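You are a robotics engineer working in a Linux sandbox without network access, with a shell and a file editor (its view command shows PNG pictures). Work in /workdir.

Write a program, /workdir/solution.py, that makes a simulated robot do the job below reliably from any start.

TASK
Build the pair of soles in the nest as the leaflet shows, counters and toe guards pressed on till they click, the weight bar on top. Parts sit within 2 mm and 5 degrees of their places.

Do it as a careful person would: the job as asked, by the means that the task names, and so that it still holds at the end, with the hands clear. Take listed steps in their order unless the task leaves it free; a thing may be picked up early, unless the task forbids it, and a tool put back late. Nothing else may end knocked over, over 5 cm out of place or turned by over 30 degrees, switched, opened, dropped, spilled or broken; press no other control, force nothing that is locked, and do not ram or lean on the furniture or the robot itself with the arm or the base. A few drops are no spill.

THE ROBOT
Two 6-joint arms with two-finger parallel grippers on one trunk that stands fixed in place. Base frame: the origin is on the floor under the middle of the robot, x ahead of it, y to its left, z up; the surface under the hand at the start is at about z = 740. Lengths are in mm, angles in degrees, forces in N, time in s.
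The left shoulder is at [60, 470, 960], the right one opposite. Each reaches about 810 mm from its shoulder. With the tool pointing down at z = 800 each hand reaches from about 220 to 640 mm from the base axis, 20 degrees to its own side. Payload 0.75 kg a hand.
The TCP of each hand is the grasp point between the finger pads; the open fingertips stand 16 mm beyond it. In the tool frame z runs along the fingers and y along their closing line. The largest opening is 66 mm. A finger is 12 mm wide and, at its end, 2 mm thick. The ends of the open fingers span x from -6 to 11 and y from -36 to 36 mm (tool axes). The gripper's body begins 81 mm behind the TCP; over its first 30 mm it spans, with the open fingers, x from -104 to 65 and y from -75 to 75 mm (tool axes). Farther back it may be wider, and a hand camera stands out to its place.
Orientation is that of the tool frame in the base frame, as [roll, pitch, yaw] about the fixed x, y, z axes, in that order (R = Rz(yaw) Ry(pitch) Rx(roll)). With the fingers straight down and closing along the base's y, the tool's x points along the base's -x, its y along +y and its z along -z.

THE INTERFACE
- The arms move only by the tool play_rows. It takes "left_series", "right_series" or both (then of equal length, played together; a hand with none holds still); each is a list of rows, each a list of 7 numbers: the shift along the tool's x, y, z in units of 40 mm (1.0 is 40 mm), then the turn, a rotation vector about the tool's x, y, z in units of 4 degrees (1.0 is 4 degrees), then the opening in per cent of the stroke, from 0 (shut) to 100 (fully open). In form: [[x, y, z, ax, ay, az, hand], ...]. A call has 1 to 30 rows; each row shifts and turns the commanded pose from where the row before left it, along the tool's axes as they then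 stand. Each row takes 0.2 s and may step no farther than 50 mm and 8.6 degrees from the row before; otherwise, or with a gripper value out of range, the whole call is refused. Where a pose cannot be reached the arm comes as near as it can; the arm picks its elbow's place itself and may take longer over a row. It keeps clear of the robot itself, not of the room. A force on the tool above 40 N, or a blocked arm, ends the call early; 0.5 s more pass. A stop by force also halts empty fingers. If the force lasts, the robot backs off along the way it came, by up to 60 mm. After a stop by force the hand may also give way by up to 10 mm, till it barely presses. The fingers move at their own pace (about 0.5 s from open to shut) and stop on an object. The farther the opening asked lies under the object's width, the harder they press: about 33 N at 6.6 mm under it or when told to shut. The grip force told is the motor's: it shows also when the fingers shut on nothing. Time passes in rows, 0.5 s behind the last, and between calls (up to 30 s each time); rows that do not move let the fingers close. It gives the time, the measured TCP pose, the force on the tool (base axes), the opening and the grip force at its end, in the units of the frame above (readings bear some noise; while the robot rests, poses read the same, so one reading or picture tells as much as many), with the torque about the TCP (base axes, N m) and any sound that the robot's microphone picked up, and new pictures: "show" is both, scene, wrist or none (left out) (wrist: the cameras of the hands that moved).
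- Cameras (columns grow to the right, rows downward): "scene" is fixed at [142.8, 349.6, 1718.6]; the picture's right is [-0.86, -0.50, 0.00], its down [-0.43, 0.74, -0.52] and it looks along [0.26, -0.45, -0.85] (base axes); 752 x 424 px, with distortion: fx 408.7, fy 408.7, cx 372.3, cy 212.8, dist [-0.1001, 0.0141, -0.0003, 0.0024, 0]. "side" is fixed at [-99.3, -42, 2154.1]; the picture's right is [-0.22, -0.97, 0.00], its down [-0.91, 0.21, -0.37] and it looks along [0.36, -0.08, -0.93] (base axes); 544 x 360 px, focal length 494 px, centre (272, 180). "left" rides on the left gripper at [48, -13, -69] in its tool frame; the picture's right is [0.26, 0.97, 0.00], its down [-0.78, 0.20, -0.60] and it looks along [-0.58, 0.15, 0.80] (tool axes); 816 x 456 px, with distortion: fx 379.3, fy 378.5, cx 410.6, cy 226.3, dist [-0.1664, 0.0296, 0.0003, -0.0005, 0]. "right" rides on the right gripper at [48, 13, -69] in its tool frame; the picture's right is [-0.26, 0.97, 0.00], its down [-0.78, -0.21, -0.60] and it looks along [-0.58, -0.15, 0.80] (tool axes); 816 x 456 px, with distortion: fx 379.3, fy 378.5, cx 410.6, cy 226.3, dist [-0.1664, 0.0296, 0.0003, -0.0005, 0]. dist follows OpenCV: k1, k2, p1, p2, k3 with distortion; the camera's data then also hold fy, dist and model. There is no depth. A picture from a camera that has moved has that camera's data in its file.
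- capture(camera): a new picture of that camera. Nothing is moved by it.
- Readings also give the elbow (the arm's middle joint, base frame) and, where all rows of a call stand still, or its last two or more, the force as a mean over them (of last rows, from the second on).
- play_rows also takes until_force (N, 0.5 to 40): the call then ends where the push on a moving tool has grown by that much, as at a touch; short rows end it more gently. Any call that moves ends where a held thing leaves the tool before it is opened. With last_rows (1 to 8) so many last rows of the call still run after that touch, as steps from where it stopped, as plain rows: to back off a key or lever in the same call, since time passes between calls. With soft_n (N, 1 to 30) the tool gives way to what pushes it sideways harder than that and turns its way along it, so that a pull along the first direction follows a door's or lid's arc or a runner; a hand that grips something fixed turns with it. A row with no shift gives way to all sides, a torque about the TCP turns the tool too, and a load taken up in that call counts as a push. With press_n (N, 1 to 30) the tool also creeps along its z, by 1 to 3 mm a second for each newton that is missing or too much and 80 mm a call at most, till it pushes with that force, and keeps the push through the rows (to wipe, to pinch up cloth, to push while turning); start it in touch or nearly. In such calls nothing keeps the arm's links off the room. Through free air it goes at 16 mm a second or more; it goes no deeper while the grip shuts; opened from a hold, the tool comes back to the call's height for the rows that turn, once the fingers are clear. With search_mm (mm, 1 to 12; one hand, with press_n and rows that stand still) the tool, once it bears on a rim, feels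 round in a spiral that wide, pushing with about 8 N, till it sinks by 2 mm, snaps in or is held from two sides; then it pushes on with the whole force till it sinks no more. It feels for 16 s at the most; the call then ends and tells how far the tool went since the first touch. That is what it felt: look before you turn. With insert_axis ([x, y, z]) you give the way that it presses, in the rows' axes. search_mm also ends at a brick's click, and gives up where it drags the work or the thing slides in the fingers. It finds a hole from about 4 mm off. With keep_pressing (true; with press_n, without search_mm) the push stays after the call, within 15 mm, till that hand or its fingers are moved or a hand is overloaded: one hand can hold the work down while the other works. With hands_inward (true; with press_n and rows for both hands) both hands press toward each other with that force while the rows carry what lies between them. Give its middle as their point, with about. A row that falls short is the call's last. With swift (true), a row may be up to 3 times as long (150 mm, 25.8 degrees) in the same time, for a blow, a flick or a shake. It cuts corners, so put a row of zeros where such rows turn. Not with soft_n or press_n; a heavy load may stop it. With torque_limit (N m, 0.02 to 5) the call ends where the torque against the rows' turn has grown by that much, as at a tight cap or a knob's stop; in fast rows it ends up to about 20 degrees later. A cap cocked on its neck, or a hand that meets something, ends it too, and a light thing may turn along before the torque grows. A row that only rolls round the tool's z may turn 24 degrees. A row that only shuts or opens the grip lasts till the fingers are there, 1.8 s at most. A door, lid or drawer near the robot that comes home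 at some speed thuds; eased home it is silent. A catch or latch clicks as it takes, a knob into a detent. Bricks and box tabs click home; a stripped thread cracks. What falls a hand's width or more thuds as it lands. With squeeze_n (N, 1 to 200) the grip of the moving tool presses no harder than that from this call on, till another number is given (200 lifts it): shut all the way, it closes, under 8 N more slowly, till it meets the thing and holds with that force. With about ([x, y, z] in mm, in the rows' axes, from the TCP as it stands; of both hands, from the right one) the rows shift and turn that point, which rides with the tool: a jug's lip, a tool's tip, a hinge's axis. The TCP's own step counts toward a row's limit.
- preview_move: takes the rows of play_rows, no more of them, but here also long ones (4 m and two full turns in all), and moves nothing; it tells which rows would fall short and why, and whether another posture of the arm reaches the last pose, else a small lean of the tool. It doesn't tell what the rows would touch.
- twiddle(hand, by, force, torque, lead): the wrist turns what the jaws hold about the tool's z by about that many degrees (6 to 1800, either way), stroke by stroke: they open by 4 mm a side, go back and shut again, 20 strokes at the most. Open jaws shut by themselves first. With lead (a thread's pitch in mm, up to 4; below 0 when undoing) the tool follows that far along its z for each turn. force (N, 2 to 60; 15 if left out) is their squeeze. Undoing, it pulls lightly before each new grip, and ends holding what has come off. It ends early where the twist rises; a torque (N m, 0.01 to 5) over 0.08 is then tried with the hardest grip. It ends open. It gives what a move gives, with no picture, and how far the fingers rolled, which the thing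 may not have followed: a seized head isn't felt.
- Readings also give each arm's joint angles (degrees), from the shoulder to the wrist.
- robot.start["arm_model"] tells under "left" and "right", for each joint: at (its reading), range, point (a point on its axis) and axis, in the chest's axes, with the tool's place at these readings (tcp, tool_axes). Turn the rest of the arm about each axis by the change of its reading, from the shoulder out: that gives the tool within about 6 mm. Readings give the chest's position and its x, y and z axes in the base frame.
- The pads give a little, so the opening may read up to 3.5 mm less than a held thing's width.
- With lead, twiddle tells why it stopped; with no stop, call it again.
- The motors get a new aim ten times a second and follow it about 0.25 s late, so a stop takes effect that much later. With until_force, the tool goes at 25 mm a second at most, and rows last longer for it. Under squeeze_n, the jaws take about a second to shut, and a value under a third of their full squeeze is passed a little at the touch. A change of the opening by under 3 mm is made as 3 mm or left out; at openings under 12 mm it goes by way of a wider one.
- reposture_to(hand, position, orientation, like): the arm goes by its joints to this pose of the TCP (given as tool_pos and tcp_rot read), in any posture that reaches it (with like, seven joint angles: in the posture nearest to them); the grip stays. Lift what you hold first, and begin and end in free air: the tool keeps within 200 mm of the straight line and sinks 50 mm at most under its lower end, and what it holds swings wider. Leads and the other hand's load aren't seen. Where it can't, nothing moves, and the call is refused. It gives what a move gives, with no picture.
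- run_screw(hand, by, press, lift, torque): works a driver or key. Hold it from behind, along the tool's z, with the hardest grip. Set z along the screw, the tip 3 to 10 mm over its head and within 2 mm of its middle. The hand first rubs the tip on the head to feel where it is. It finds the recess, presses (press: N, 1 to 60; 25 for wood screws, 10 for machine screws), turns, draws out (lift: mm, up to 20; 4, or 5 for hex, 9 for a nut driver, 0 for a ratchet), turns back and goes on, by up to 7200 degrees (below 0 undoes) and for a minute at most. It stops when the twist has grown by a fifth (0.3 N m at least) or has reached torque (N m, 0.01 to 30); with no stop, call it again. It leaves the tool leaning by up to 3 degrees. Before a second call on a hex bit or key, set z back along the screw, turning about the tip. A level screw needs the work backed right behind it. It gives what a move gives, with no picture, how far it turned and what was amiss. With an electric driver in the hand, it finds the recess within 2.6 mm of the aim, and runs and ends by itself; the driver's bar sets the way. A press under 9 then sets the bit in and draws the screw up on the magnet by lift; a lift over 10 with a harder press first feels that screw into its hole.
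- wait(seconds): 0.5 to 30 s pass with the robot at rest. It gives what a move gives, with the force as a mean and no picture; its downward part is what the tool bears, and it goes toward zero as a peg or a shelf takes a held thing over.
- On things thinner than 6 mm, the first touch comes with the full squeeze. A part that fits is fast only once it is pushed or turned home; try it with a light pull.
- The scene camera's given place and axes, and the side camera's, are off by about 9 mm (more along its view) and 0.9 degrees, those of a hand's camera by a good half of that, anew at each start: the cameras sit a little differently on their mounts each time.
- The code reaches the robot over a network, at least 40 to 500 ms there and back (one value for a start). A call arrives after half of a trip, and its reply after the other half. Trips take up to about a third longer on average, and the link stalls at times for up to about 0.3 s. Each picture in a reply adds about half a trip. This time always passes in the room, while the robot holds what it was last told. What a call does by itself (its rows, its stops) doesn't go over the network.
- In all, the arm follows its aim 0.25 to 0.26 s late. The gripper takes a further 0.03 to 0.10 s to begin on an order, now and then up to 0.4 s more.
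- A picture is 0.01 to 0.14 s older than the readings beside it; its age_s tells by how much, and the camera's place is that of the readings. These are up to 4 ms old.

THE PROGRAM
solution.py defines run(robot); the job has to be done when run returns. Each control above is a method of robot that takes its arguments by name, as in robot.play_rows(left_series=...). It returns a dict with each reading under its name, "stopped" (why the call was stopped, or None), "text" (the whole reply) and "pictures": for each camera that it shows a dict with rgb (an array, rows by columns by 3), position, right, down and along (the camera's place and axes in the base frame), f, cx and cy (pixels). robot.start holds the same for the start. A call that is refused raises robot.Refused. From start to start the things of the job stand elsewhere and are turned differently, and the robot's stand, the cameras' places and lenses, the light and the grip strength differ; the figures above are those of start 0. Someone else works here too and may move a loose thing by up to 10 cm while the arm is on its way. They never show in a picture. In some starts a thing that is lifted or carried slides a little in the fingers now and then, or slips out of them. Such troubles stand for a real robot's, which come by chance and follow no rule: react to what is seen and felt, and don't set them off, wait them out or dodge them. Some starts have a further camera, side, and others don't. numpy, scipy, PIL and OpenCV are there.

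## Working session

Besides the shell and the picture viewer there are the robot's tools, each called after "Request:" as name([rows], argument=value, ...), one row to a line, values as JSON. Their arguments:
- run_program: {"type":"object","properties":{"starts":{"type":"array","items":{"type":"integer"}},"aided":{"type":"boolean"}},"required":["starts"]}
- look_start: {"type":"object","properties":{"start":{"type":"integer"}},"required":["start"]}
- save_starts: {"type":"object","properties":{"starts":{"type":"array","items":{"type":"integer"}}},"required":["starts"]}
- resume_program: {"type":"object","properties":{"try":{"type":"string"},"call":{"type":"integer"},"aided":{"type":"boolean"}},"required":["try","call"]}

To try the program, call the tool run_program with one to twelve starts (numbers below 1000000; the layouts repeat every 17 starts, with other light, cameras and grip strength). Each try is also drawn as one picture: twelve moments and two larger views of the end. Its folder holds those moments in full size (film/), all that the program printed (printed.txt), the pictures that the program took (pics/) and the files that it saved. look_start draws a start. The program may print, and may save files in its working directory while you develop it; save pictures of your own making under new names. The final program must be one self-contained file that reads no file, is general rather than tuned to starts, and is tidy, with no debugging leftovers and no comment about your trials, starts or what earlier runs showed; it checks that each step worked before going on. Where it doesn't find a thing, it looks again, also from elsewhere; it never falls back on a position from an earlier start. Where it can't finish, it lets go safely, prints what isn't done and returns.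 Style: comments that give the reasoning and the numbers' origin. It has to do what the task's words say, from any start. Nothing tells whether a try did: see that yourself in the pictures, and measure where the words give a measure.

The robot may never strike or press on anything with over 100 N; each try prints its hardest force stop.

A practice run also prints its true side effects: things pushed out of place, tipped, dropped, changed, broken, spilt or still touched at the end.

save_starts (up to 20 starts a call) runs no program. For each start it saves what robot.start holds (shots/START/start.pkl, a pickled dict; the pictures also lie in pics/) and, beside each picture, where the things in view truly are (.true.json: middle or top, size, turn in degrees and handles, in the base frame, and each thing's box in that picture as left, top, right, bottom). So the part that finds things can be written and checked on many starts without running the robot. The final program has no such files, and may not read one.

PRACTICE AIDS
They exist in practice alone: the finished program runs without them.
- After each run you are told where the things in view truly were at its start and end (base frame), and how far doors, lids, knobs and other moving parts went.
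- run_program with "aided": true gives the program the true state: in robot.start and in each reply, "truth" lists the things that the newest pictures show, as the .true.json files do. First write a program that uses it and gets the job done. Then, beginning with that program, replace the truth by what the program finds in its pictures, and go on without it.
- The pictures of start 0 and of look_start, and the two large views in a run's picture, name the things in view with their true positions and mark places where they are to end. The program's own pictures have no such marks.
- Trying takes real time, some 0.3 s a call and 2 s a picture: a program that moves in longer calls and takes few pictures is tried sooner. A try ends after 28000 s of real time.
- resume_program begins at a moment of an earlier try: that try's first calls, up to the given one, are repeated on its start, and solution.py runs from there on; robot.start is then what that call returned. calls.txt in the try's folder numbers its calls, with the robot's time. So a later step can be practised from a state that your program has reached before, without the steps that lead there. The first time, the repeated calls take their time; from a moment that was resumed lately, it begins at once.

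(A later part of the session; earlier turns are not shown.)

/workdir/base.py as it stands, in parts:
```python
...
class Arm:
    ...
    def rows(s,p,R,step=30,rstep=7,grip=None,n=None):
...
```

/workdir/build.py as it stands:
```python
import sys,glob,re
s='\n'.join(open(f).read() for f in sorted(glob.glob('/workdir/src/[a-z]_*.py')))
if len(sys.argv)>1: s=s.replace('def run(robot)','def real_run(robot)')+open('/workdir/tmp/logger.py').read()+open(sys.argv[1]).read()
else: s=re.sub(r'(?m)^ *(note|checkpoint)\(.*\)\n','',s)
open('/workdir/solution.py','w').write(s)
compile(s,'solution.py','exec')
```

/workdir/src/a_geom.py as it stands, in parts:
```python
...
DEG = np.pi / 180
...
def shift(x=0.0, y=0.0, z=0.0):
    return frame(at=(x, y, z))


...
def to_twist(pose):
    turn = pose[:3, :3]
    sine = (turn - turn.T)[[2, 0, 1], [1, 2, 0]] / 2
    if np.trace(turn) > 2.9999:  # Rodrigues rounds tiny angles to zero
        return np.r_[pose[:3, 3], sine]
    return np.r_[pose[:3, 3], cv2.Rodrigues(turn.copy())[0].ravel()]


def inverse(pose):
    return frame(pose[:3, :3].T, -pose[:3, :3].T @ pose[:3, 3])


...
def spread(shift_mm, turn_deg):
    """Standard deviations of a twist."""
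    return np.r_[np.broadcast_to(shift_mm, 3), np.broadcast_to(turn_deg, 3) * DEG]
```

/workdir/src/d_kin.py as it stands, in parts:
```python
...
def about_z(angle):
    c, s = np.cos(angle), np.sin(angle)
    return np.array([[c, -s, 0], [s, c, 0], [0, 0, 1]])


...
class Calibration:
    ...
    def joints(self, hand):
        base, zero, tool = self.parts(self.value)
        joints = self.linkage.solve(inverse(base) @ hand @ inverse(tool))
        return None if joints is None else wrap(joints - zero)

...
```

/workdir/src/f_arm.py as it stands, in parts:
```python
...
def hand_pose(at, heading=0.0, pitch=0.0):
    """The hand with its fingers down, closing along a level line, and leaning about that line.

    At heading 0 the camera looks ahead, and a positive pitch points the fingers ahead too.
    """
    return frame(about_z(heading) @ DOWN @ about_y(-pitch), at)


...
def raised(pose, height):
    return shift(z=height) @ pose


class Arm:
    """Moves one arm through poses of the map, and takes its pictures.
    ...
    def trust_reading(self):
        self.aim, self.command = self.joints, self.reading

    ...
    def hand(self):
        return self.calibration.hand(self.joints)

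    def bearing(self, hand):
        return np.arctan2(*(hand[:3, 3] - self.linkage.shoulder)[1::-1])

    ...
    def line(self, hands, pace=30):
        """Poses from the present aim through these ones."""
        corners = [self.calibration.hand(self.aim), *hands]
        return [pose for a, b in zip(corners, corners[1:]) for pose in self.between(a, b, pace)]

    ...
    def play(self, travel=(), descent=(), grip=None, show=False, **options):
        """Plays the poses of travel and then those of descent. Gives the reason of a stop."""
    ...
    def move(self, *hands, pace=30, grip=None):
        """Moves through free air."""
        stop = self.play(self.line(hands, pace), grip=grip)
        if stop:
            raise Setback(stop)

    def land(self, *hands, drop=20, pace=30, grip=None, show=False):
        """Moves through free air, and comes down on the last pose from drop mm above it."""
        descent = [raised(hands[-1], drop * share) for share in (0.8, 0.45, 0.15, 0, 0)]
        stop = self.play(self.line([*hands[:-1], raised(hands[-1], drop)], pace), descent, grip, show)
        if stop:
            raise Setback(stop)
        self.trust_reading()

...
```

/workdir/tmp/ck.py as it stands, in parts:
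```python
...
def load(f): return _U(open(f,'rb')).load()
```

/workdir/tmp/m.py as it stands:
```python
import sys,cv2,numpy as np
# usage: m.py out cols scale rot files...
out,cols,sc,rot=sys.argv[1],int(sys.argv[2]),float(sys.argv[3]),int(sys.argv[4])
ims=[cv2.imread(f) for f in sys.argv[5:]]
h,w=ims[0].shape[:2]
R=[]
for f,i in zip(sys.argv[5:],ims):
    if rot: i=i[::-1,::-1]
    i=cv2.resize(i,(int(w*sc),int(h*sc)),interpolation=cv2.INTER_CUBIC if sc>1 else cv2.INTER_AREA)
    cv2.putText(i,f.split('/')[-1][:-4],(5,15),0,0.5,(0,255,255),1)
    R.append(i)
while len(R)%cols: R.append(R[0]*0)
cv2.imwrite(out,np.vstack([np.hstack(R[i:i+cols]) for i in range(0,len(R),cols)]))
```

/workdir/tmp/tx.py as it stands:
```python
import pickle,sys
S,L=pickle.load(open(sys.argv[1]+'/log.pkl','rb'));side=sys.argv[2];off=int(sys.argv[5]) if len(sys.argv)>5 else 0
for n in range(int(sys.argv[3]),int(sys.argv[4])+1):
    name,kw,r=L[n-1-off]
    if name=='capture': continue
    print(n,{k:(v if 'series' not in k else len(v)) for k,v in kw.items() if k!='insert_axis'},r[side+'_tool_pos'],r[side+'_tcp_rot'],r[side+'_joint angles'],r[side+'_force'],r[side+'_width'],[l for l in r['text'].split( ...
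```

```bash
cd /workdir; cat > tmp/x5.py <<'E'
def main(robot):
    for s,at in (('left',(460,260)),('right',(540,-200))):
        a=Arm(robot,s);g=hand_pose((*at,800),a.bearing(shift(*at)),(0 if s=='left' else 15)*DEG)
        a.move(raised(a.hand,max(0,1000-a.hand[2,3])),raised(g,150),grip=0);a.land(g);a.land(g)
        q0=a.joints.copy();c=q0.copy();Q=[]
        st=np.array([.05,.08,.08,.07,.07,.07])*DEG*np.array([1,1,1,1,-1,1])
        for k in range(44 if s=='left' else 0):
            c=c+st*(1 if k<14 else -1);a.play(descent=[a.calibration.hand(c)]);Q.append(np.degrees(a.joints-q0)*[1,1,1,1,-1,1])
        if Q: print(np.round(np.array(Q).T*100).astype(int))
        a.land(g);a.play(descent=a.line([raised(g,-60)],2),until_force=5);a.trust_reading();h=a.hand;print('touch',h[:3,3],a.force,a.joints)
        R=about_z(a.bearing(h))
        for d in [(0,0,0),(0,0,-4),(0,0,-8),(-2,0,-8),(-4,0,-8),(-6,0,-8),(-6,0,-12),(-9,0,-12),(-9,0,-16),(-12,0,-16),(-12,0,-20),(-12,3,-20),(-12,6,-20),(-12,0,-20),(-12,-6,-20),(-12,0,-20),(-12,0,-20),(-6,0,-10),(0,0,0),(0,0,5)]:
            stop=a.play(descent=[shift(*R@d)@h]*3);print(d,'moved',R.T@(a.hand-h)[:3,3],'F',R.T@a.reply.get(s+'_mean force',a.force),np.degrees(a.aim-a.joints),np.degrees(to_twist(inverse(h)@a.hand)[3:]))
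            if stop: break
        a.move(raised(g,150))
E
python build.py tmp/x5.py
```

```text
(no output)
```

Request:
run_program(starts=[5])

```text
start 5: the program ran to its end; ended at 161 s after 96 calls; force stops 0; side effects: none; picture: runs/013_start5/film.png
truly, at the start (base frame, mm): left outsole middle [326.0, 109.0, 745.0], turned -94.0 degrees; left midsole middle [308.0, 215.0, 747.0], turned -89.0 degrees; heel cushion middle [504.0, 153.0, 744.0], turned -175.0 degrees; ball pad middle [652.0, 151.0, 744.0], turned 55.0 degrees; side pad middle [554.0, 177.0, 744.0], turned -125.0 degrees; shank middle [559.0, 405.0, 742.0], turned 171.0 degrees; left insole middle [368.0, 345.0, 752.0], turned -76.0 degrees; right outsole middle [299.0, -326.0, 745.0], turned -85.0 degrees; right midsole middle [291.0, -436.0, 747.0], turned -92.0 degrees; heel cushion middle [490.0, -399.0, 744.0], turned 14.0 degrees; ball pad middle [622.0, -486.0, 744.0], turned 57.0 degrees; side pad middle [441.0, -490.0, 744.0], turned 168.0 degrees; shank middle [545.0, -498.0, 742.0], turned 178.0 degrees; right insole middle [293.0, -523.0, 752.0], turned -90.0 degrees; weight bar middle [470.0, -105.0, 746.0], turned -90.0 degrees; left heel counter middle [530.0, 81.0, 757.0], turned 1.0 degrees
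truly, at the end (base frame, mm): left outsole middle [326.0, 109.0, 745.0], turned -94.0 degrees; left midsole middle [308.0, 215.0, 747.0], turned -89.0 degrees; heel cushion middle [504.0, 153.0, 744.0], turned -175.0 degrees; ball pad middle [652.0, 151.0, 744.0], turned 55.0 degrees; side pad middle [554.0, 177.0, 744.0], turned -125.0 degrees; shank middle [559.0, 405.0, 742.0], turned 171.0 degrees; left insole middle [368.0, 345.0, 752.0], turned -76.0 degrees; right outsole middle [299.0, -326.0, 745.0], turned -85.0 degrees; right midsole middle [291.0, -436.0, 747.0], turned -92.0 degrees; heel cushion middle [490.0, -399.0, 744.0], turned 14.0 degrees; ball pad middle [622.0, -486.0, 744.0], turned 57.0 degrees; side pad middle [441.0, -490.0, 744.0], turned 168.0 degrees; shank middle [545.0, -498.0, 742.0], turned 178.0 degrees; right insole middle [293.0, -523.0, 752.0], turned -90.0 degrees; weight bar middle [470.0, -105.0, 746.0], turned -90.0 degrees; left heel counter middle [530.0, 81.0, 757.0], turned 1.0 degrees
```

```bash
cd /workdir; cat runs/013*/out.txt | cut -c1-250; python tmp/tx.py runs/012_start4 right 56 57 | cut -c1-600;  python tmp/tx.py runs/012_start4 right 156 158| cut -c1-600; python tmp/tx.py runs/012_start4 right 313 314| cut -c1-600
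```

```text
[[   1   -1   -1   11   12    8    8    9   15   22   28   44   48   46   46   46   46   32   30   28   17   14   -2   -4   -9   -8  -11  -11  -21  -22  -17  -25  -34  -34  -46  -48  -56  -61  -62  -71  -79  -77  -85  -84]
 [  19   26   56   59   66   71   72   92   94  101  110  115  124  141  142  146  142  142  143  146  153  154  156  149  151  151  148  149  147  142  142  141  141  139  135  134  127  126  126  125  121  112  114  108]
 [  -5   -3    5   11   15   24   55   52   61   67   79   82   95   87   93   90  101   97   94   83   75   69   59   53   44   39   35   28   27   29   23   13  -13  -21  -16  -39  -41  -52  -65  -90  -94  -81  -97 -105]
 [   0    0    0    0   51   63   63   64   64   64   65   65  117  117  117  117  118  117  116  115  103  103  102  102   88   75   62   37   23   23   -2   -2   -2  -28  -28  -28  -28  -53  -54  -53  -53  -78  -78  -78]
 [   4   13   31   30   21   25   47   45   65   88   90   87  100   89   96   87   93   69   67   40   48   42   25   12   34   19    3    7    4   11    6  -15  -52  -52  -41  -65  -74  -75  -97 -113  -82  -68 -101 -125]
 [   1   -1   -1   11   12   10    9   10   26   23   39   44   57   54   54   54   54   41   10   -2    4    2  -14  -15  -52  -43  -48  -33  -45  -46  -36  -34  -34  -58  -69  -71  -80  -80  -81  -80 -118 -111 -109 -109]]
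   ## stopped stopped in row 25 (left hand): the force on the tool changed by as much as was asked; the commanded pose now lies on the row's line, as far along as the tool got
touch [459.6 260.7 755.2] [-0.5, 0.7, 3.5] [-0.48  0.66  1.66 -0.    0.82  0.  ]
(0, 0, 0) moved [-0.05  0.09  0.1 ] F [ 0.53 -0.38  2.44] [-0.06  0.02 -0.01  0.14 -0.01 -0.15] [0.1 0.  0. ]
(0, 0, -4) moved [0.04 0.13 0.  ] F [-0.74 -0.14  5.34] [-0.06  0.51 -0.01  0.14 -0.51 -0.15] [0.1 0.  0. ]
(0, 0, -8) moved [ 0.13  0.18 -0.1 ] F [-0.23  0.81 13.99] [-0.07  1.05 -0.11  0.13 -0.85 -0.16] [ 0.1 -0.1  0. ]
(-2, 0, -8) moved [ 0.13  0.18 -0.1 ] F [ 1.49  0.31 14.61] [-0.07  0.88  0.26  0.14 -0.84 -0.16] [ 0.1 -0.3  0. ]
(-4, 0, -8) moved [-0.05  0.09  0.  ] F [ 5.23 -0.01 12.37] [-0.06  0.84  0.38  0.14 -0.52 -0.15] [ 0.1 -0.7  0. ]
(-6, 0, -8) moved [-0.22 -0.    0.1 ] F [ 7.55 -0.09 11.83] [-0.04  0.8   0.5   0.14 -0.19 -0.14] [ 0.1 -1.1  0. ]
(-6, 0, -12) moved [-0.13  0.04  0.  ] F [ 3.55  0.03 17.36] [-0.05  1.35  0.39  0.14 -0.54 -0.15] [ 0.1 -1.2  0. ]
(-9, 0, -12) moved [-0.4 -0.1  0.1] F [ 5.69 -0.15 14.84] [-0.08  1.23  0.66  0.29 -0.2  -0.29] [ 0.2  -1.7   0.01]
(-9, 0, -16) moved [-0.4 -0.1  0.1] F [-0.32  0.2  17.51] [-0.03  1.77  0.61  0.15 -0.69 -0.14] [ 0.1 -1.7  0. ]
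(-12, 0, -16) moved [-0.49 -0.14  0.2 ] F [ 7.06 -0.91 17.31] [-0.07  1.59  1.03  0.3  -0.52 -0.28] [ 0.2  -2.1   0.01]
(-12, 0, -20) moved [-0.4 -0.1  0.1] F [ 3.15  0.64 23.66] [-0.03  2.16  0.9   0.15 -0.86 -0.14] [ 0.1  -2.2   0.01]
(-12, 3, -20) moved [-0.49 -0.14  0.1 ] F [ 0.16 -1.86 23.38] [ 0.32  2.18  0.87  0.3  -0.85  0.11] [ 0.2  -2.2   0.01]
(-12, 6, -20) moved [-0.54 -0.05  0.1 ] F [ 2.57 -3.95 23.19] [ 0.65  2.23  0.75  0.45 -0.69  0.33] [ 0.3  -2.3   0.01]
(-12, 0, -20) moved [-0.49 -0.14  0.1 ] F [ 1.47 -0.1  23.19] [-0.07  2.22  0.78  0.3  -0.7  -0.29] [ 0.2  -2.3   0.01]
(-12, -6, -20) moved [-0.49 -0.14  0.2 ] F [ 4.96  3.67 20.98] [-0.72  2.24  0.77 -0.15 -0.71 -0.51] [-0.1 -2.3 -0.1]
(-12, 0, -20) moved [-0.49 -0.14  0.2 ] F [-0.07  0.88 21.12] [ 0.02  2.28  0.68 -0.   -0.56  0.12] [-0.  -2.4 -0.1]
(-12, 0, -20) moved [-0.49 -0.14  0.2 ] F [-0.46  0.05 21.41] [ 0.02  2.28  0.68 -0.   -0.56  0.12] [-0.  -2.4 -0.1]
(-6, 0, -10) moved [-0.35 -0.19  0.3 ] F [-7.97 -0.19  7.63] [-0.02  1.29  0.05  0.14  0.16 -0.02] [ 0.1 -1.5 -0.1]
(0, 0, 0) moved [ 0.23 -0.22  3.7 ] F [-10.08  -0.34   2.01] [-0.02  0.54 -0.14  0.14 -0.2  -0.01] [ 0.1 -0.2 -0.1]
(0, 0, 5) moved [-0.85 -0.11  4.3 ] F [-6.55 -0.06 -0.21] [-0.03 -0.12  0.06  0.13 -0.24 -0.02] [ 0.1  0.3 -0.1]
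   ## stopped stopped in row 12 (right hand): the force on the tool changed by as much as was asked; the commanded pose now lies on the row's line, as far along as the tool got
touch [ 537.4 -201.5  777.8] [-2.1, -2.0, -1.6] [ 0.51  0.76  1.4  -0.    0.74 -0.  ]
(0, 0, 0) moved [-1.    0.68 -0.2 ] F [-0.89 -0.3  -1.9 ] [-0.05  0.    0.01 -0.1  -0.31 -0.07] [-0.08  0.3   0.1 ]
(0, 0, -4) moved [-0.29  0.51  0.1 ] F [ 5.23 -0.1   0.43] [-0.03  0.51 -0.07 -0.1  -0.44 -0.05] [-0.08  0.    0.1 ]
(0, 0, -8) moved [1.02 0.8  0.2 ] F [0.82 0.11 1.99] [-0.06  0.89  0.04 -0.09 -0.63 -0.09] [-0.08 -0.3   0.1 ]
(-2, 0, -8) moved [-0.18  0.9  -1.  ] F [5.74 0.11 0.89] [-0.07  0.63  0.3  -0.09 -0.63 -0.1 ] [-0.08 -0.3   0.1 ]
(-4, 0, -8) moved [-3.73  0.72 -4.6 ] F [7.01 0.23 0.29] [-0.05  0.34  0.1  -0.1  -0.44 -0.07] [-0.08  0.    0.1 ]
(-6, 0, -8) moved [-6.77  0.82 -7.9 ] F [ 8.07  0.31 -0.85] [-0.06 -0.05  0.19 -0.09 -0.55 -0.09] [-0.08  0.4   0.1 ]
(-6, 0, -12) moved [-5.92  0.69 -7.9 ] F [ 6.79  0.29 -0.03] [-0.05  0.46  0.03 -0.1  -0.49 -0.07] [-0.08  0.    0.1 ]
(-9, 0, -12) moved [ -9.69   0.52 -11.7 ] F [ 8.59 -0.22 -1.21] [-0.03  0.01  0.1  -0.11 -0.42 -0.04] [-0.08  0.3   0.1 ]
(-9, 0, -16) moved [ -8.56   0.69 -11.7 ] F [5.56 0.32 0.3 ] [-0.05  0.48  0.03 -0.1  -0.41 -0.07] [-0.08 -0.1   0.1 ]
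(-12, 0, -16) moved [-13.3    0.83 -16.1 ] F [ 8.45 -0.06 -1.33] [-0.07  0.02  0.02 -0.1  -0.44 -0.09] [-0.08  0.4   0.1 ]
(-12, 0, -20) moved [-11.79   0.66 -15.5 ] F [ 3.91 -0.13  0.08] [-0.05  0.55 -0.06 -0.1  -0.39 -0.06] [-0.08 -0.1   0.1 ]
(-12, 3, -20) moved [-11.86   1.96 -15.8 ] F [-0.18 -0.84  0.5 ] [ 0.19  0.52 -0.08 -0.36 -0.34  0.37] [-0.18 -0.1   0.1 ]
(-12, 6, -20) moved [-12.1   5.2 -15.9] F [ 4.26 -0.53  0.26] [ 0.17  0.55 -0.16 -0.35 -0.29  0.34] [-0.18 -0.1   0.1 ]
(-12, 0, -20) moved [-12.21   2.16 -15.9 ] F [ 1.59  0.59 -0.15] [-0.21  0.52 -0.08 -0.08 -0.44 -0.14] [-0.1 -0.  -0. ]
(-12, -6, -20) moved [-12.15  -4.07 -16.1 ] F [ 1.11  0.67 -0.37] [-0.15  0.49 -0.07 -0.26 -0.43  0.06] [-0.2 -0.  -0. ]
(-12, 0, -20) moved [-12.19  -0.26 -15.8 ] F [ 0.   -0.3   0.17] [ 0.1   0.53 -0.08 -0.32 -0.45  0.26] [-0.18 -0.    0.1 ]
(-12, 0, -20) moved [-12.18  -0.03 -15.8 ] F [ 0.14 -0.63 -0.23] [ 0.08  0.53 -0.07 -0.31 -0.46  0.22] [-0.18  0.    0.1 ]
(-6, 0, -10) moved [ -8.94   0.21 -10.2 ] F [-6.21 -0.19 -2.07] [ 0.05  0.23 -0.41 -0.29 -0.32  0.17] [-0.18  0.5   0.1 ]
(0, 0, 0) moved [-3.66  0.22 -2.  ] F [-5.92 -0.29 -1.94] [ 0.04  0.1  -0.55 -0.28 -0.15  0.15] [-0.18  0.6   0.1 ]
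(0, 0, 5) moved [-4.42  0.3  -0.9 ] F [-3.92 -0.28 -3.95] [ 0.04 -0.39 -0.39 -0.27 -0.22  0.13] [-0.18  1.    0.1 ]
cpu 0.305329926 sim 161.0
56 {'right_series': 6} [281.3, -231.9, 774.3] [-179.9, -11.3, 3.6] [52.3, 17.2, 0.0, 132.4, -21.0, 24.2, -112.6] [1.6, 2.1, 5.2] 61.9 ["right joints allow a turn about the tool's z of: [290.0, -60.0]"]
57 {'right_series': 5} [281.0, -232.0, 764.1] [-179.9, -11.3, 3.6] [52.3, 19.1, 0.0, 132.4, -22.7, 22.4, -110.8] [0.5, 1.1, 4.7] 61.9 ["right hand out of reach, approached as far as the arm can: row 4 (row 4: the arm would meet the robot's body; short by 4.0 mm and 0.0 degrees)", "right joints allow a turn about the tool's z of: [280.0, 0.0]"]
156 {'right_series': 6, 'show': 'wrist'} [242.3, -53.8, 790.5] [-179.0, 20.9, -147.8] [72.5, 28.3, 0.0, 108.6, -28.5, 30.8, 63.6] [0.4, 1.0, 4.1] 28.1 ["right joints allow a turn about the tool's z of: [50.0, -40.0]"]
157 {'right_series': 3} [242.2, -54.0, 790.2] [-179.0, 20.9, -147.8] [72.5, 28.3, 0.0, 108.6, -28.5, 30.7, 63.6] [0.3, 0.4, 3.3] 28.1 ["right hand out of reach, approached as far as the arm can: row 1 (row 1: the arm would meet the robot's body; short by 4.0 mm and 0.0 degrees)", "right joints allow a turn about the tool's z of: [50.0, -40.0]"]
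158 {'right_series': 2} [242.1, -54.2, 790.0] [-178.9, 20.8, -147.8] [72.5, 28.3, 0.0, 108.7, -28.5, 30.7, 63.6] [-0.1, 1.1, 4.3] 28.1 ["right joints allow a turn about the tool's z of: [50.0, -40.0]"]
313 {'right_series': 1} [221.8, -44.0, 783.2] [-177.9, -0.8, -104.9] [70.1, 35.5, 0.0, 93.0, -2.7, 52.2, -3.4] [0.1, 3.5, -6.6] 11.7 ["right joints allow a turn about the tool's z of: [170.0, -170.0]", 'stops so far: 1, the hardest at 40 N']
314 {'right_series': 6, 'show': 'wrist'} [220.6, -48.5, 795.2] [-177.9, -2.3, -104.8] [70.1, 34.3, 0.0, 92.6, -2.8, 55.3, -3.5] [0.4, 1.9, -0.9] 34.8 ["right joints allow a turn about the tool's z of: [180.0, -30.0]", 'stops so far: 2, the hardest at 40 N', "stopped in row 5 (right hand): the arm was blocked (arm near the robot's body); the commanded pose is now the measured one"]
```

```bash
cd /workdir; ls runs/012_start4/film; python tmp/m.py tmp/a.png 2 1.4 0 start0/pics/000_side.png runs/012_start4/film/$(ls runs/012_start4/film | sed -n 9p); grep -l preview runs/*/calls.txt; grep -h -m3 -A3 "preview" runs/00*/out.txt runs/00*/printed.txt 2>/dev/null | head
```

```text
00_0s.png
01_24s.png
02_55s.png
03_79s.png
04_125s.png
05_191s.png
06_258s.png
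07_327s.png
08_414s.png
09_518s.png
10_677s.png
11_836s.png
runs/003_start1/calls.txt
runs/003_start2/calls.txt
runs/003_start3/calls.txt
runs/003_start4/calls.txt
runs/007_start1/calls.txt
```

View /workdir/tmp/a.png

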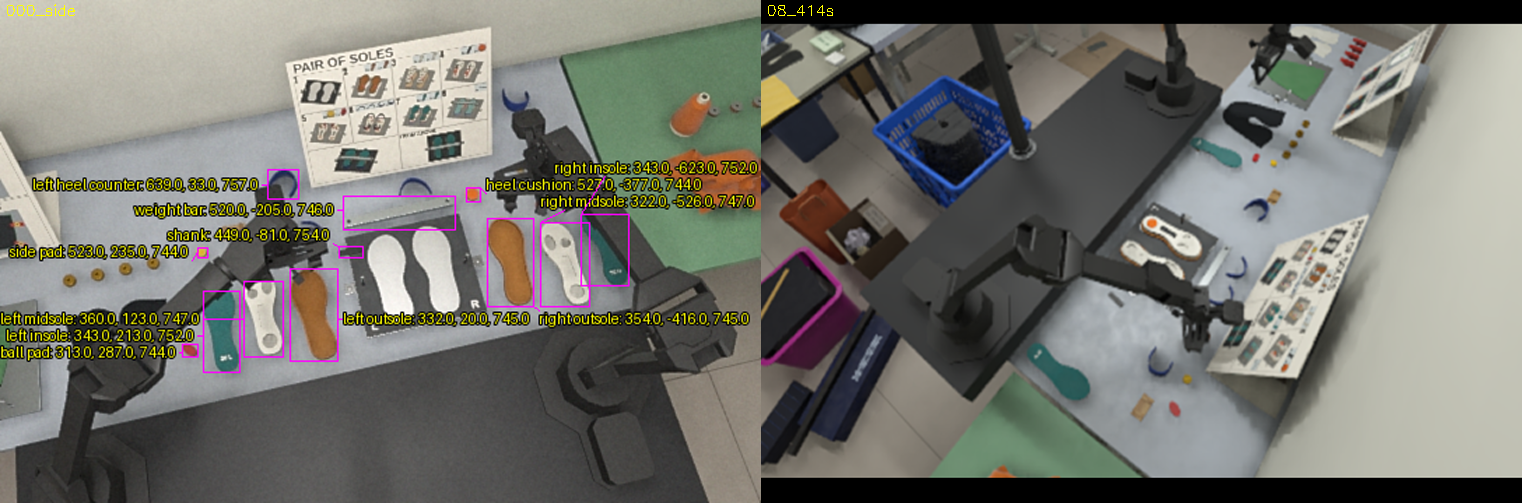

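```bash
cd /workdir; cat > tmp/x6.py <<'E'
import re
def main(robot):
    a=Arm(robot,'right');out=[]
    a.land(hand_pose((400,-200,900),60*DEG));C=a.reading
    def probe(h,p,z,grip,y=-120):
        P=[hand_pose((x,y,z),h*DEG,p*DEG) for x in range(345,199,-5)];rows=[];c=C
        for g in P:
            t=to_twist(inverse(c)@g)/spread(40,4);rows.append([*map(float,t),grip/.66]);c=g
        try: r=robot.preview_move(right_series=rows)['text']
        except robot.Refused as e: r='REF '+str(e)
        return r
    print(probe(180,0,764,60));print(probe(0,0,764,60))
    for h in (0,45,90,135,180,-45,-90):
        for p in (-20,0,20):
            for z,g in ((764,60),(764,14),(790,60),(790,14)):
                r=probe(h,p,z,g);out.append((h,p,z,g,r))
    pickle.dump(out,open('probe.pkl','wb'))
E
python build.py tmp/x6.py
```

```text
(no output)
```

Request:
run_program(starts=[4])

```text
start 4: the program ran to its end; ended at 17 s after 87 calls; force stops 0; side effects: none; picture: runs/014_start4/film.png
truly, at the start (base frame, mm): left outsole middle [313.0, 212.0, 745.0], turned -87.0 degrees; left midsole middle [262.0, 309.0, 747.0], turned -93.0 degrees; heel cushion middle [523.0, 161.0, 744.0], turned -32.0 degrees; ball pad middle [390.0, 470.0, 744.0], turned -174.0 degrees; side pad middle [449.0, 483.0, 744.0], turned -106.0 degrees; shank middle [558.0, 457.0, 742.0], turned 179.0 degrees; left insole middle [268.0, 410.0, 752.0], turned -88.0 degrees; right outsole middle [308.0, -232.0, 745.0], turned -88.0 degrees; right midsole middle [293.0, -325.0, 747.0], turned -90.0 degrees; heel cushion middle [547.0, -144.0, 744.0], turned 165.0 degrees; ball pad middle [572.0, -330.0, 744.0], turned 64.0 degrees; side pad middle [561.0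, -257.0, 744.0], turned -76.0 degrees; shank middle [305.0, -204.0, 750.0], turned -124.0 degrees; right insole middle [290.0, -426.0, 752.0], turned -92.0 degrees; weight bar middle [470.0, -5.0, 746.0], turned -90.0 degrees; left heel counter middle [486.0, 275.0, 757.0], turned 146.0 degrees
truly, at the end (base frame, mm): left outsole middle [313.0, 212.0, 745.0], turned -87.0 degrees; left midsole middle [262.0, 309.0, 747.0], turned -93.0 degrees; heel cushion middle [523.0, 161.0, 744.0], turned -32.0 degrees; ball pad middle [390.0, 470.0, 744.0], turned -174.0 degrees; side pad middle [449.0, 483.0, 744.0], turned -106.0 degrees; shank middle [558.0, 457.0, 742.0], turned 179.0 degrees; left insole middle [268.0, 410.0, 752.0], turned -88.0 degrees; right outsole middle [308.0, -232.0, 745.0], turned -88.0 degrees; right midsole middle [293.0, -325.0, 747.0], turned -90.0 degrees; heel cushion middle [547.0, -144.0, 744.0], turned 165.0 degrees; ball pad middle [572.0, -330.0, 744.0], turned 64.0 degrees; side pad middle [561.0, -257.0, 744.0], turned -76.0 degrees; shank middle [305.0, -204.0, 750.0], turned -124.0 degrees; right insole middle [290.0, -426.0, 752.0], turned -92.0 degrees; weight bar middle [470.0, -5.0, 746.0], turned -90.0 degrees; left heel counter middle [486.0, 275.0, 757.0], turned 146.0 degrees
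```

```bash
cd /workdir; cat runs/014*/out.txt | cut -c1-700
```

```text
right hand would fall short: row 30 (row 30: the arm would meet the robot's body; short by 5.0 mm and 0.0 degrees; no clear posture reaches the last pose from here; it does with the tool turned by [-11.0, 11.0, 0.0] degrees about the base axes)
right hand would fall short: row 24, 25, 26, 27, 28, 29, 30 (row 24: the arm would meet the robot's body; short by 3.0 mm and 0.0 degrees; no clear posture reaches the last pose from here; it does with the tool turned by [-11.0, 11.0, 0.0] degrees about the base axes)
cpu 0.211979558 sim 3.8
```

```bash
cd /workdir; python - <<'E'
import pickle,re
D=pickle.load(open('runs/014_start4/probe.pkl','rb'));T={}
for h,p,z,g,r in D:
    m=re.search(r'fall short: row ([0-9, ]+) \(row \d+: ([^;]*);',r)
    if m:
        rows=[int(x) for x in m.group(1).split(',')];v='%d%s'%(350-5*rows[0],'' if 'body' in m.group(2) else '*')+('' if rows==list(range(rows[0],31)) else '~%d'%(350-5*rows[-1]))
    else: v='-' if 'REF' not in r else 'R'
    T.setdefault((h,p),[]).append(v)
for k,v in T.items(): print(k,v)
E
python - <<'E'
import json,numpy as np
c=json.load(open('/workdir/start0/pics/000_side.json'));print({k:c[k] for k in c if k in('position','f','cx','cy')})
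R=np.array([c['right'],c['down'],c['along']]).T
for u,v in ((100/1.4,428/1.4),(330/1.4,383/1.4),(560/1.4,336/1.4)):
    d=R@[(u-272)/494,(v-180)/494,1]
    print([ (np.array(c['position'])+d*(z-c['position'][2])/d[2]).round() for z in (790,833)])
E
```

```text
(0, -20) ['-', '-', '-', '-']
(0, 0) ['230', '230', '200', '200']
(0, 20) ['260', '260', '215', '215']
(45, -20) ['220', '220', '215', '215']
(45, 0) ['235', '235', '230', '230']
(45, 20) ['255', '255', '245', '245']
(90, -20) ['250', '250', '230', '230']
(90, 0) ['235', '235', '230', '230']
(90, 20) ['250', '250', '230', '230']
(135, -20) ['285', '285', '245', '245']
(135, 0) ['230', '230', '230', '230']
(135, 20) ['220', '220', '220', '220']
(180, -20) ['320', '320', '215', '215']
(180, 0) ['200', '200', '-', '-']
(180, 20) ['-', '-', '-', '-']
(-45, -20) ['220', '220', '215', '215']
(-45, 0) ['230', '230', '230', '230']
(-45, 20) ['255', '255', '245', '245']
(-90, -20) ['250', '250', '230', '230']
(-90, 0) ['235', '235', '230', '230']
(-90, 20) ['250', '250', '230', '230']
{'position': [-99.3, -42.0, 2154.1], 'f': 494.5, 'cx': 272.0, 'cy': 180.0}
[array([193., 446., 790.]), array([184., 431., 833.])]
[array([179.,  -3., 790.]), array([171.,  -4., 833.])]
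[array([ 169., -476.,  790.]), array([ 160., -462.,  833.])]
```

```bash
cd /workdir; ls; wc -l src/*; cat build.py; ls tmp runs
```

```text
base.py
build.py
pics
runs
shots
solution.py
src
start0
tmp
   83 src/a_geom.py
  144 src/b_shapes.py
  279 src/c_picture.py
   95 src/d_kin.py
  142 src/e_map.py
  140 src/f_arm.py
  125 src/g_find.py
   98 src/h_room.py
  260 src/i_bench.py
  141 src/j_grasp.py
  211 src/k_job.py
 1718 total
import sys,glob,re
s='\n'.join(open(f).read() for f in sorted(glob.glob('/workdir/src/[a-z]_*.py')))
if len(sys.argv)>1: s=s.replace('def run(robot)','def real_run(robot)')+open('/workdir/tmp/logger.py').read()+open(sys.argv[1]).read()
else: s=re.sub(r'(?m)^ *(note|checkpoint)\(.*\)\n','',s)
open('/workdir/solution.py','w').write(s)
compile(s,'solution.py','exec')
runs:
002_start0
003_start1
003_start2
003_start3
003_start4
004_start0
005_start12
005_start6
005_start7
006_start1
006_start2
006_start3
007_start1
008_start1
009_start0
009_start1
009_start2
009_start3
009_start4
009_start5
009_start6
009_start7
009_start8
010_start5
010_start7
011_start7
012_start4
012_start5
012_start6
013_start5
014_start4

tmp:
B0.pkl
B1.pkl
B2.pkl
B3.pkl
B4.pkl
B5.pkl
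B6.pkl
B7.pkl
B8.pkl
__pycache__
a.png
arm1.py
b.png
b1.py
b2.py
cal.py
cal12.pkl
cal2.py
cal6.pkl
cal7.pkl
ck.py
col.py
cov.py
db.pkl
db.py
db2.py
dev.py
dyn.py
eng.py
err.py
find1.py
find2.py
find3.py
fing.pkl
fing.py
fing2.pkl
fing2.py
jl.py
l5.py
leaf.py
load.py
logger.py
m.py
o.py
o0.txt
o1.txt
out0.npy
pin.py
plan1.py
reg.py
sole.pkl
sole.py
sole_old.pkl
stiff.py
t.py
tr.py
tx.py
v.py
wall.pkl
wall.py
wall0.pkl
wall2.py
wall3.py
x1.py
x2.py
x3.py
x4.py
x5.py
x6.py
```

```bash
cd /workdir; cat src/a_geom.py src/b_shapes.py
```

```text
import itertools

import cv2
import numpy as np
from scipy.interpolate import CubicSpline
from scipy.spatial import cKDTree

# ---------------------------------------------------------------- geometry
# Poses are 4x4 matrices in mm. A twist is (shift, rotation vector in radians).

DEG = np.pi / 180
TABLE = 740.0
SIDES = {'left': 1, 'right': -1}  # sign of y on that side


def frame(turn=np.eye(3), at=(0, 0, 0)):
    pose = np.eye(4)
    pose[:3, :3], pose[:3, 3] = turn, at
    return pose


def rotation(vector):
    return cv2.Rodrigues(np.array(vector, float))[0]


def shift(x=0.0, y=0.0, z=0.0):
    return frame(at=(x, y, z))


def flat(x, y, z, yaw=0.0):
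    return frame(rotation([0, 0, yaw]), (x, y, z))


def from_twist(twist):
    return frame(rotation(twist[3:]), twist[:3])


def to_twist(pose):
    turn = pose[:3, :3]
    sine = (turn - turn.T)[[2, 0, 1], [1, 2, 0]] / 2
    if np.trace(turn) > 2.9999:  # Rodrigues rounds tiny angles to zero
        return np.r_[pose[:3, 3], sine]
    return np.r_[pose[:3, 3], cv2.Rodrigues(turn.copy())[0].ravel()]


def inverse(pose):
    return frame(pose[:3, :3].T, -pose[:3, :3].T @ pose[:3, 3])


def apply(pose, points):
    return np.asarray(points, float) @ pose[:3, :3].T + pose[:3, 3]


def adjoint(pose):
    """Carries a twist from the pose's own axes into its parent's."""
    turn = pose[:3, :3]
    return np.block([[turn, np.cross(pose[:3, 3], turn.T).T], [np.zeros((3, 3)), turn]])


def yaw_of(pose):
    return np.arctan2(pose[1, 0], pose[0, 0])


def tilt_of(pose):
    return np.arccos(min(1.0, abs(pose[2, 2])))


def wrap(angle, period=2 * np.pi):
    return (angle + period / 2) % period - period / 2


def norm(vectors):
    return np.linalg.norm(vectors, axis=-1)


def lift(points, z):
    return np.c_[points, np.broadcast_to(z, len(points))]


def spread(shift_mm, turn_deg):
    """Standard deviations of a twist."""
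    return np.r_[np.broadcast_to(shift_mm, 3), np.broadcast_to(turn_deg, 3) * DEG]


# ---------------------------------------------------------------- shapes
# All sizes are measured on the parts from hand-camera pictures. A part's frame has its origin
# in the underside, x toward the toe. Soles are given for the right foot; the left is mirrored.

LAST = np.array([  # outline of the midsole, anticlockwise from the heel
    (-95.6, 1.1), (-93.0, -12.5), (-82.2, -21.2), (-68.5, -24.1), (-54.4, -24.4),
    (-40.3, -24.3), (-26.3, -24.2), (-12.2, -24.9), (1.8, -26.4), (15.7, -28.7), (29.4, -32.0),
    (43.3, -34.2), (57.3, -33.4), (70.8, -29.3), (82.7, -22.0), (91.4, -11.0), (95.5, 2.4),
    (92.5, 15.9), (82.3, 25.4), (69.4, 31.0), (55.6, 33.7), (41.6, 33.8), (27.9, 30.8),
    (14.7, 25.7), (1.8, 20.2), (-12.0, 17.6), (-26.1, 17.7), (-39.9, 20.3), (-53.6, 23.7),
    (-67.6, 25.0), (-81.4, 22.8), (-92.6, 14.6)])
LAST_SPLINE = CubicSpline(np.arange(33), np.vstack([LAST, LAST[:1]]), bc_type='periodic')
POCKET_Y, PIN_Y, PIN_HEIGHT = 50.4, 112.0, 47.5
POCKET_FLOOR, POCKET_DEPTH, OUTSOLE_FLOOR = TABLE + 8.2, 3.6, 4.0
RECESS = {'heel cushion': (-68.3, 0.7), 'shank': (-13.4, -3.5),
          'ball pad': (50.5, 16.3), 'side pad': (41.4, -15.6)}
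# Walls: x of their origin on the sole, their ends along the spline, their heights end to end.
WALLS = {'heel counter': (-70, (-5.01, 3.77), (15.1, 23.9, 30.25, 34.05, 32.0, 24.85, 15.2)),
         'toe guard': (80, (12.29, 19.25), (13.0, 17.2, 19.8, 21.1, 20.2, 17.05, 13.1))}


def last(offset, foot='right', at=np.arange(128) / 4):
    """The midsole's outline grown by offset, at the given places along the spline."""
    along = LAST_SPLINE(at, 1)
    outward = along[:, ::-1] * [1, -1] / norm(along)[:, None]
    return (LAST_SPLINE(at) + outward * np.reshape(offset, (-1, 1))) * [1, -SIDES[foot]]


def oval(a, b, count=40):
    angle = np.linspace(0, 2 * np.pi, count, endpoint=False)
    return np.c_[a * np.cos(angle), b * np.sin(angle)]


def box(a, b, corner, step):
    """A rectangle of half sizes a, b with round corners and a point about every step mm."""
    centres = np.array([(1, 1), (-1, 1), (-1, -1), (1, -1), (1, 1)]) * [a - corner, b - corner]
    points = []
    for k in range(4):
        angle = (k + np.arange(4) / 3) * np.pi / 2
        arc = corner * np.c_[np.cos(angle), np.sin(angle)]
        count = int(norm(centres[k + 1] - centres[k]) / step) + 2
        points += [centres[k] + arc, np.linspace(*centres[k:k + 2], count)[1:-1] + arc[-1]]
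    return np.vstack(points)


class Shape:
    """What is needed to draw a thing, to find its edges and to keep the hand off it.

    slices: level cuts (height, contours, whether it is the top face).
    ribs: rows of cross-sections; the outermost point of each lies on the silhouette.
    rims: the edges of the top face.
    """

    def __init__(self, look, slices, ribs, rims=()):
        self.look, self.slices, self.ribs, self.rims = look, slices, ribs, rims
        self.cloud = np.vstack([lift(c, z) for z, contours, _ in slices for c in contours])
        self.height = self.cloud[:, 2].max()
        self.radius = norm(self.cloud[:, :2]).max()
        self.outline = lift(slices[0][1][0], 0)
        self.by_rims = len(rims) > 0
        rows = [rim[:, None] for rim in rims] or ribs
        most = max(row.shape[1] for row in rows)
        rows = [row[:, np.arange(most) % row.shape[1]] for row in rows]
        self.edge = np.concatenate(rows)
        along = np.concatenate([np.gradient(row, axis=0, edge_order=2) for row in rows])
        self.along = along / norm(along)[..., None]

    def squashed(self, hand, share):
        """The shape of a soft part that a hand presses to this share of its width."""
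        def press(points):
            across = hand[:points.shape[-1], 1]
            return points - ((points - hand[:len(across), 3]) @ across)[..., None] * across * (1 - share)

        return Shape(self.look, [(z, [press(c) for c in contours], top)
                                 for z, contours, top in self.slices],
                     [press(rib) for rib in self.ribs], [press(rim) for rim in self.rims])


def slab(look, outline, height, holes=(), floor=-1.0, by_rims=False):
    """An upright prism with holes that reach down to floor, or right through."""
    levels = np.linspace(0, height, int(height / 1.6) + 2)
    slices = [(z, [outline, *(holes if z > floor else ())], z == height) for z in levels]
    ribs = [np.stack([lift(c, 0), lift(c, height)], 1) for c in slices[0][1]]
    return Shape(look, slices, ribs, [lift(c, height) for c in (outline, *holes) if by_rims])


def midsole(foot):
    cuts = {'heel cushion': oval(15.6, 15.6), 'shank': box(26.7, 7.75, 3.5, 3),
            'ball pad': oval(18.6, 11.15), 'side pad': oval(11.15, 11.15)}
    holes = [(cuts[kind] + RECESS[kind]) * [1, -SIDES[foot]] for kind in cuts]
    return slab('white', last(0, foot), 14, holes, 6, by_rims=True)


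def wall_point(kind, foot, along, across, z):
    """Points of a wall, from 0 to 1 along it and across it; z is a function of its height there."""
    origin, ends, heights = WALLS[kind]
    height = CubicSpline(np.linspace(0, 1, len(heights)), heights)(along)
    return lift(last(1.2 + 3.4 * across, foot, np.interp(along, (0, 1), ends)) - [origin, 0],
                z(height))


def wall(kind, foot):
    """A heel counter or toe guard: 3.4 mm thick, round on top, 1.2 mm clear of the midsole.

    The inner face mirrors the table, so its lower edge can't be seen and is left out.
    """
    along = np.linspace(0, 1, 41)
    section = [(0, 1), (0.22, 0.25), (0.5, 0), (0.78, 0.25), (1, 1), (1, np.inf)]
    ribs = [np.stack([wall_point(kind, foot, along, across, lambda h: np.maximum(h - down, 0))
                      for across, down in section], 1)]
    ribs += [np.stack([wall_point(kind, foot, np.full(6, end), across,
                                  lambda h: np.linspace(1.5, h[0] - 2, 6)) for across in (0, 1)], 1)
             for end in (0, 1)]
    inner, top, outer = ribs[0][:, 0, :2], ribs[0][:, 2, 2], ribs[0][:, 4, :2]
    slices = [(z, [np.vstack([inner[top >= z], outer[top >= z][::-1]])], False)
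              for z in np.linspace(0, top.max() - 0.4, int(top.max() / 1.2))]
    return Shape('blue', slices, ribs)


def nest():
    pockets = [last(5.7, foot) + [0, POCKET_Y * y] for foot, y in SIDES.items()]
    plate = slab('plate', box(115, 129, 0.5, 8), POCKET_DEPTH, pockets)
    pins = [(z, [oval(3.5, 3.5, 10) + [0, y]], False)
            for y in (PIN_Y, -PIN_Y) for z in np.linspace(POCKET_DEPTH + 2, PIN_HEIGHT, 15)]
    return Shape('plate', plate.slices + pins, plate.ribs)


SHAPES = {
    'nest': nest(),
    'weight bar': slab('steel', box(11, 125, 0.5, 5), 12,
                       [oval(4.7, 4.7, 20) + [0, y] for y in (PIN_Y, -PIN_Y)], by_rims=True),
    'shank': slab('black', box(26, 7, 3, 2), 4),
    'heel cushion': slab('orange', oval(15, 15), 8),
    'ball pad': slab('red', oval(18, 10.5), 8),
    'side pad': slab('yellow', oval(10.5, 10.5), 8),
}
for _foot in SIDES:
    SHAPES[_foot + ' outsole'] = slab('tan', last(4.6, _foot), 10, [last(0.7, _foot)],
                                      OUTSOLE_FLOOR)
    SHAPES[_foot + ' midsole'] = midsole(_foot)
    SHAPES[_foot + ' insole'] = slab('teal', last(-0.75, _foot), 4)

    SHAPES.update({f'{_foot} {kind}': wall(kind, _foot) for kind in WALLS})
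```

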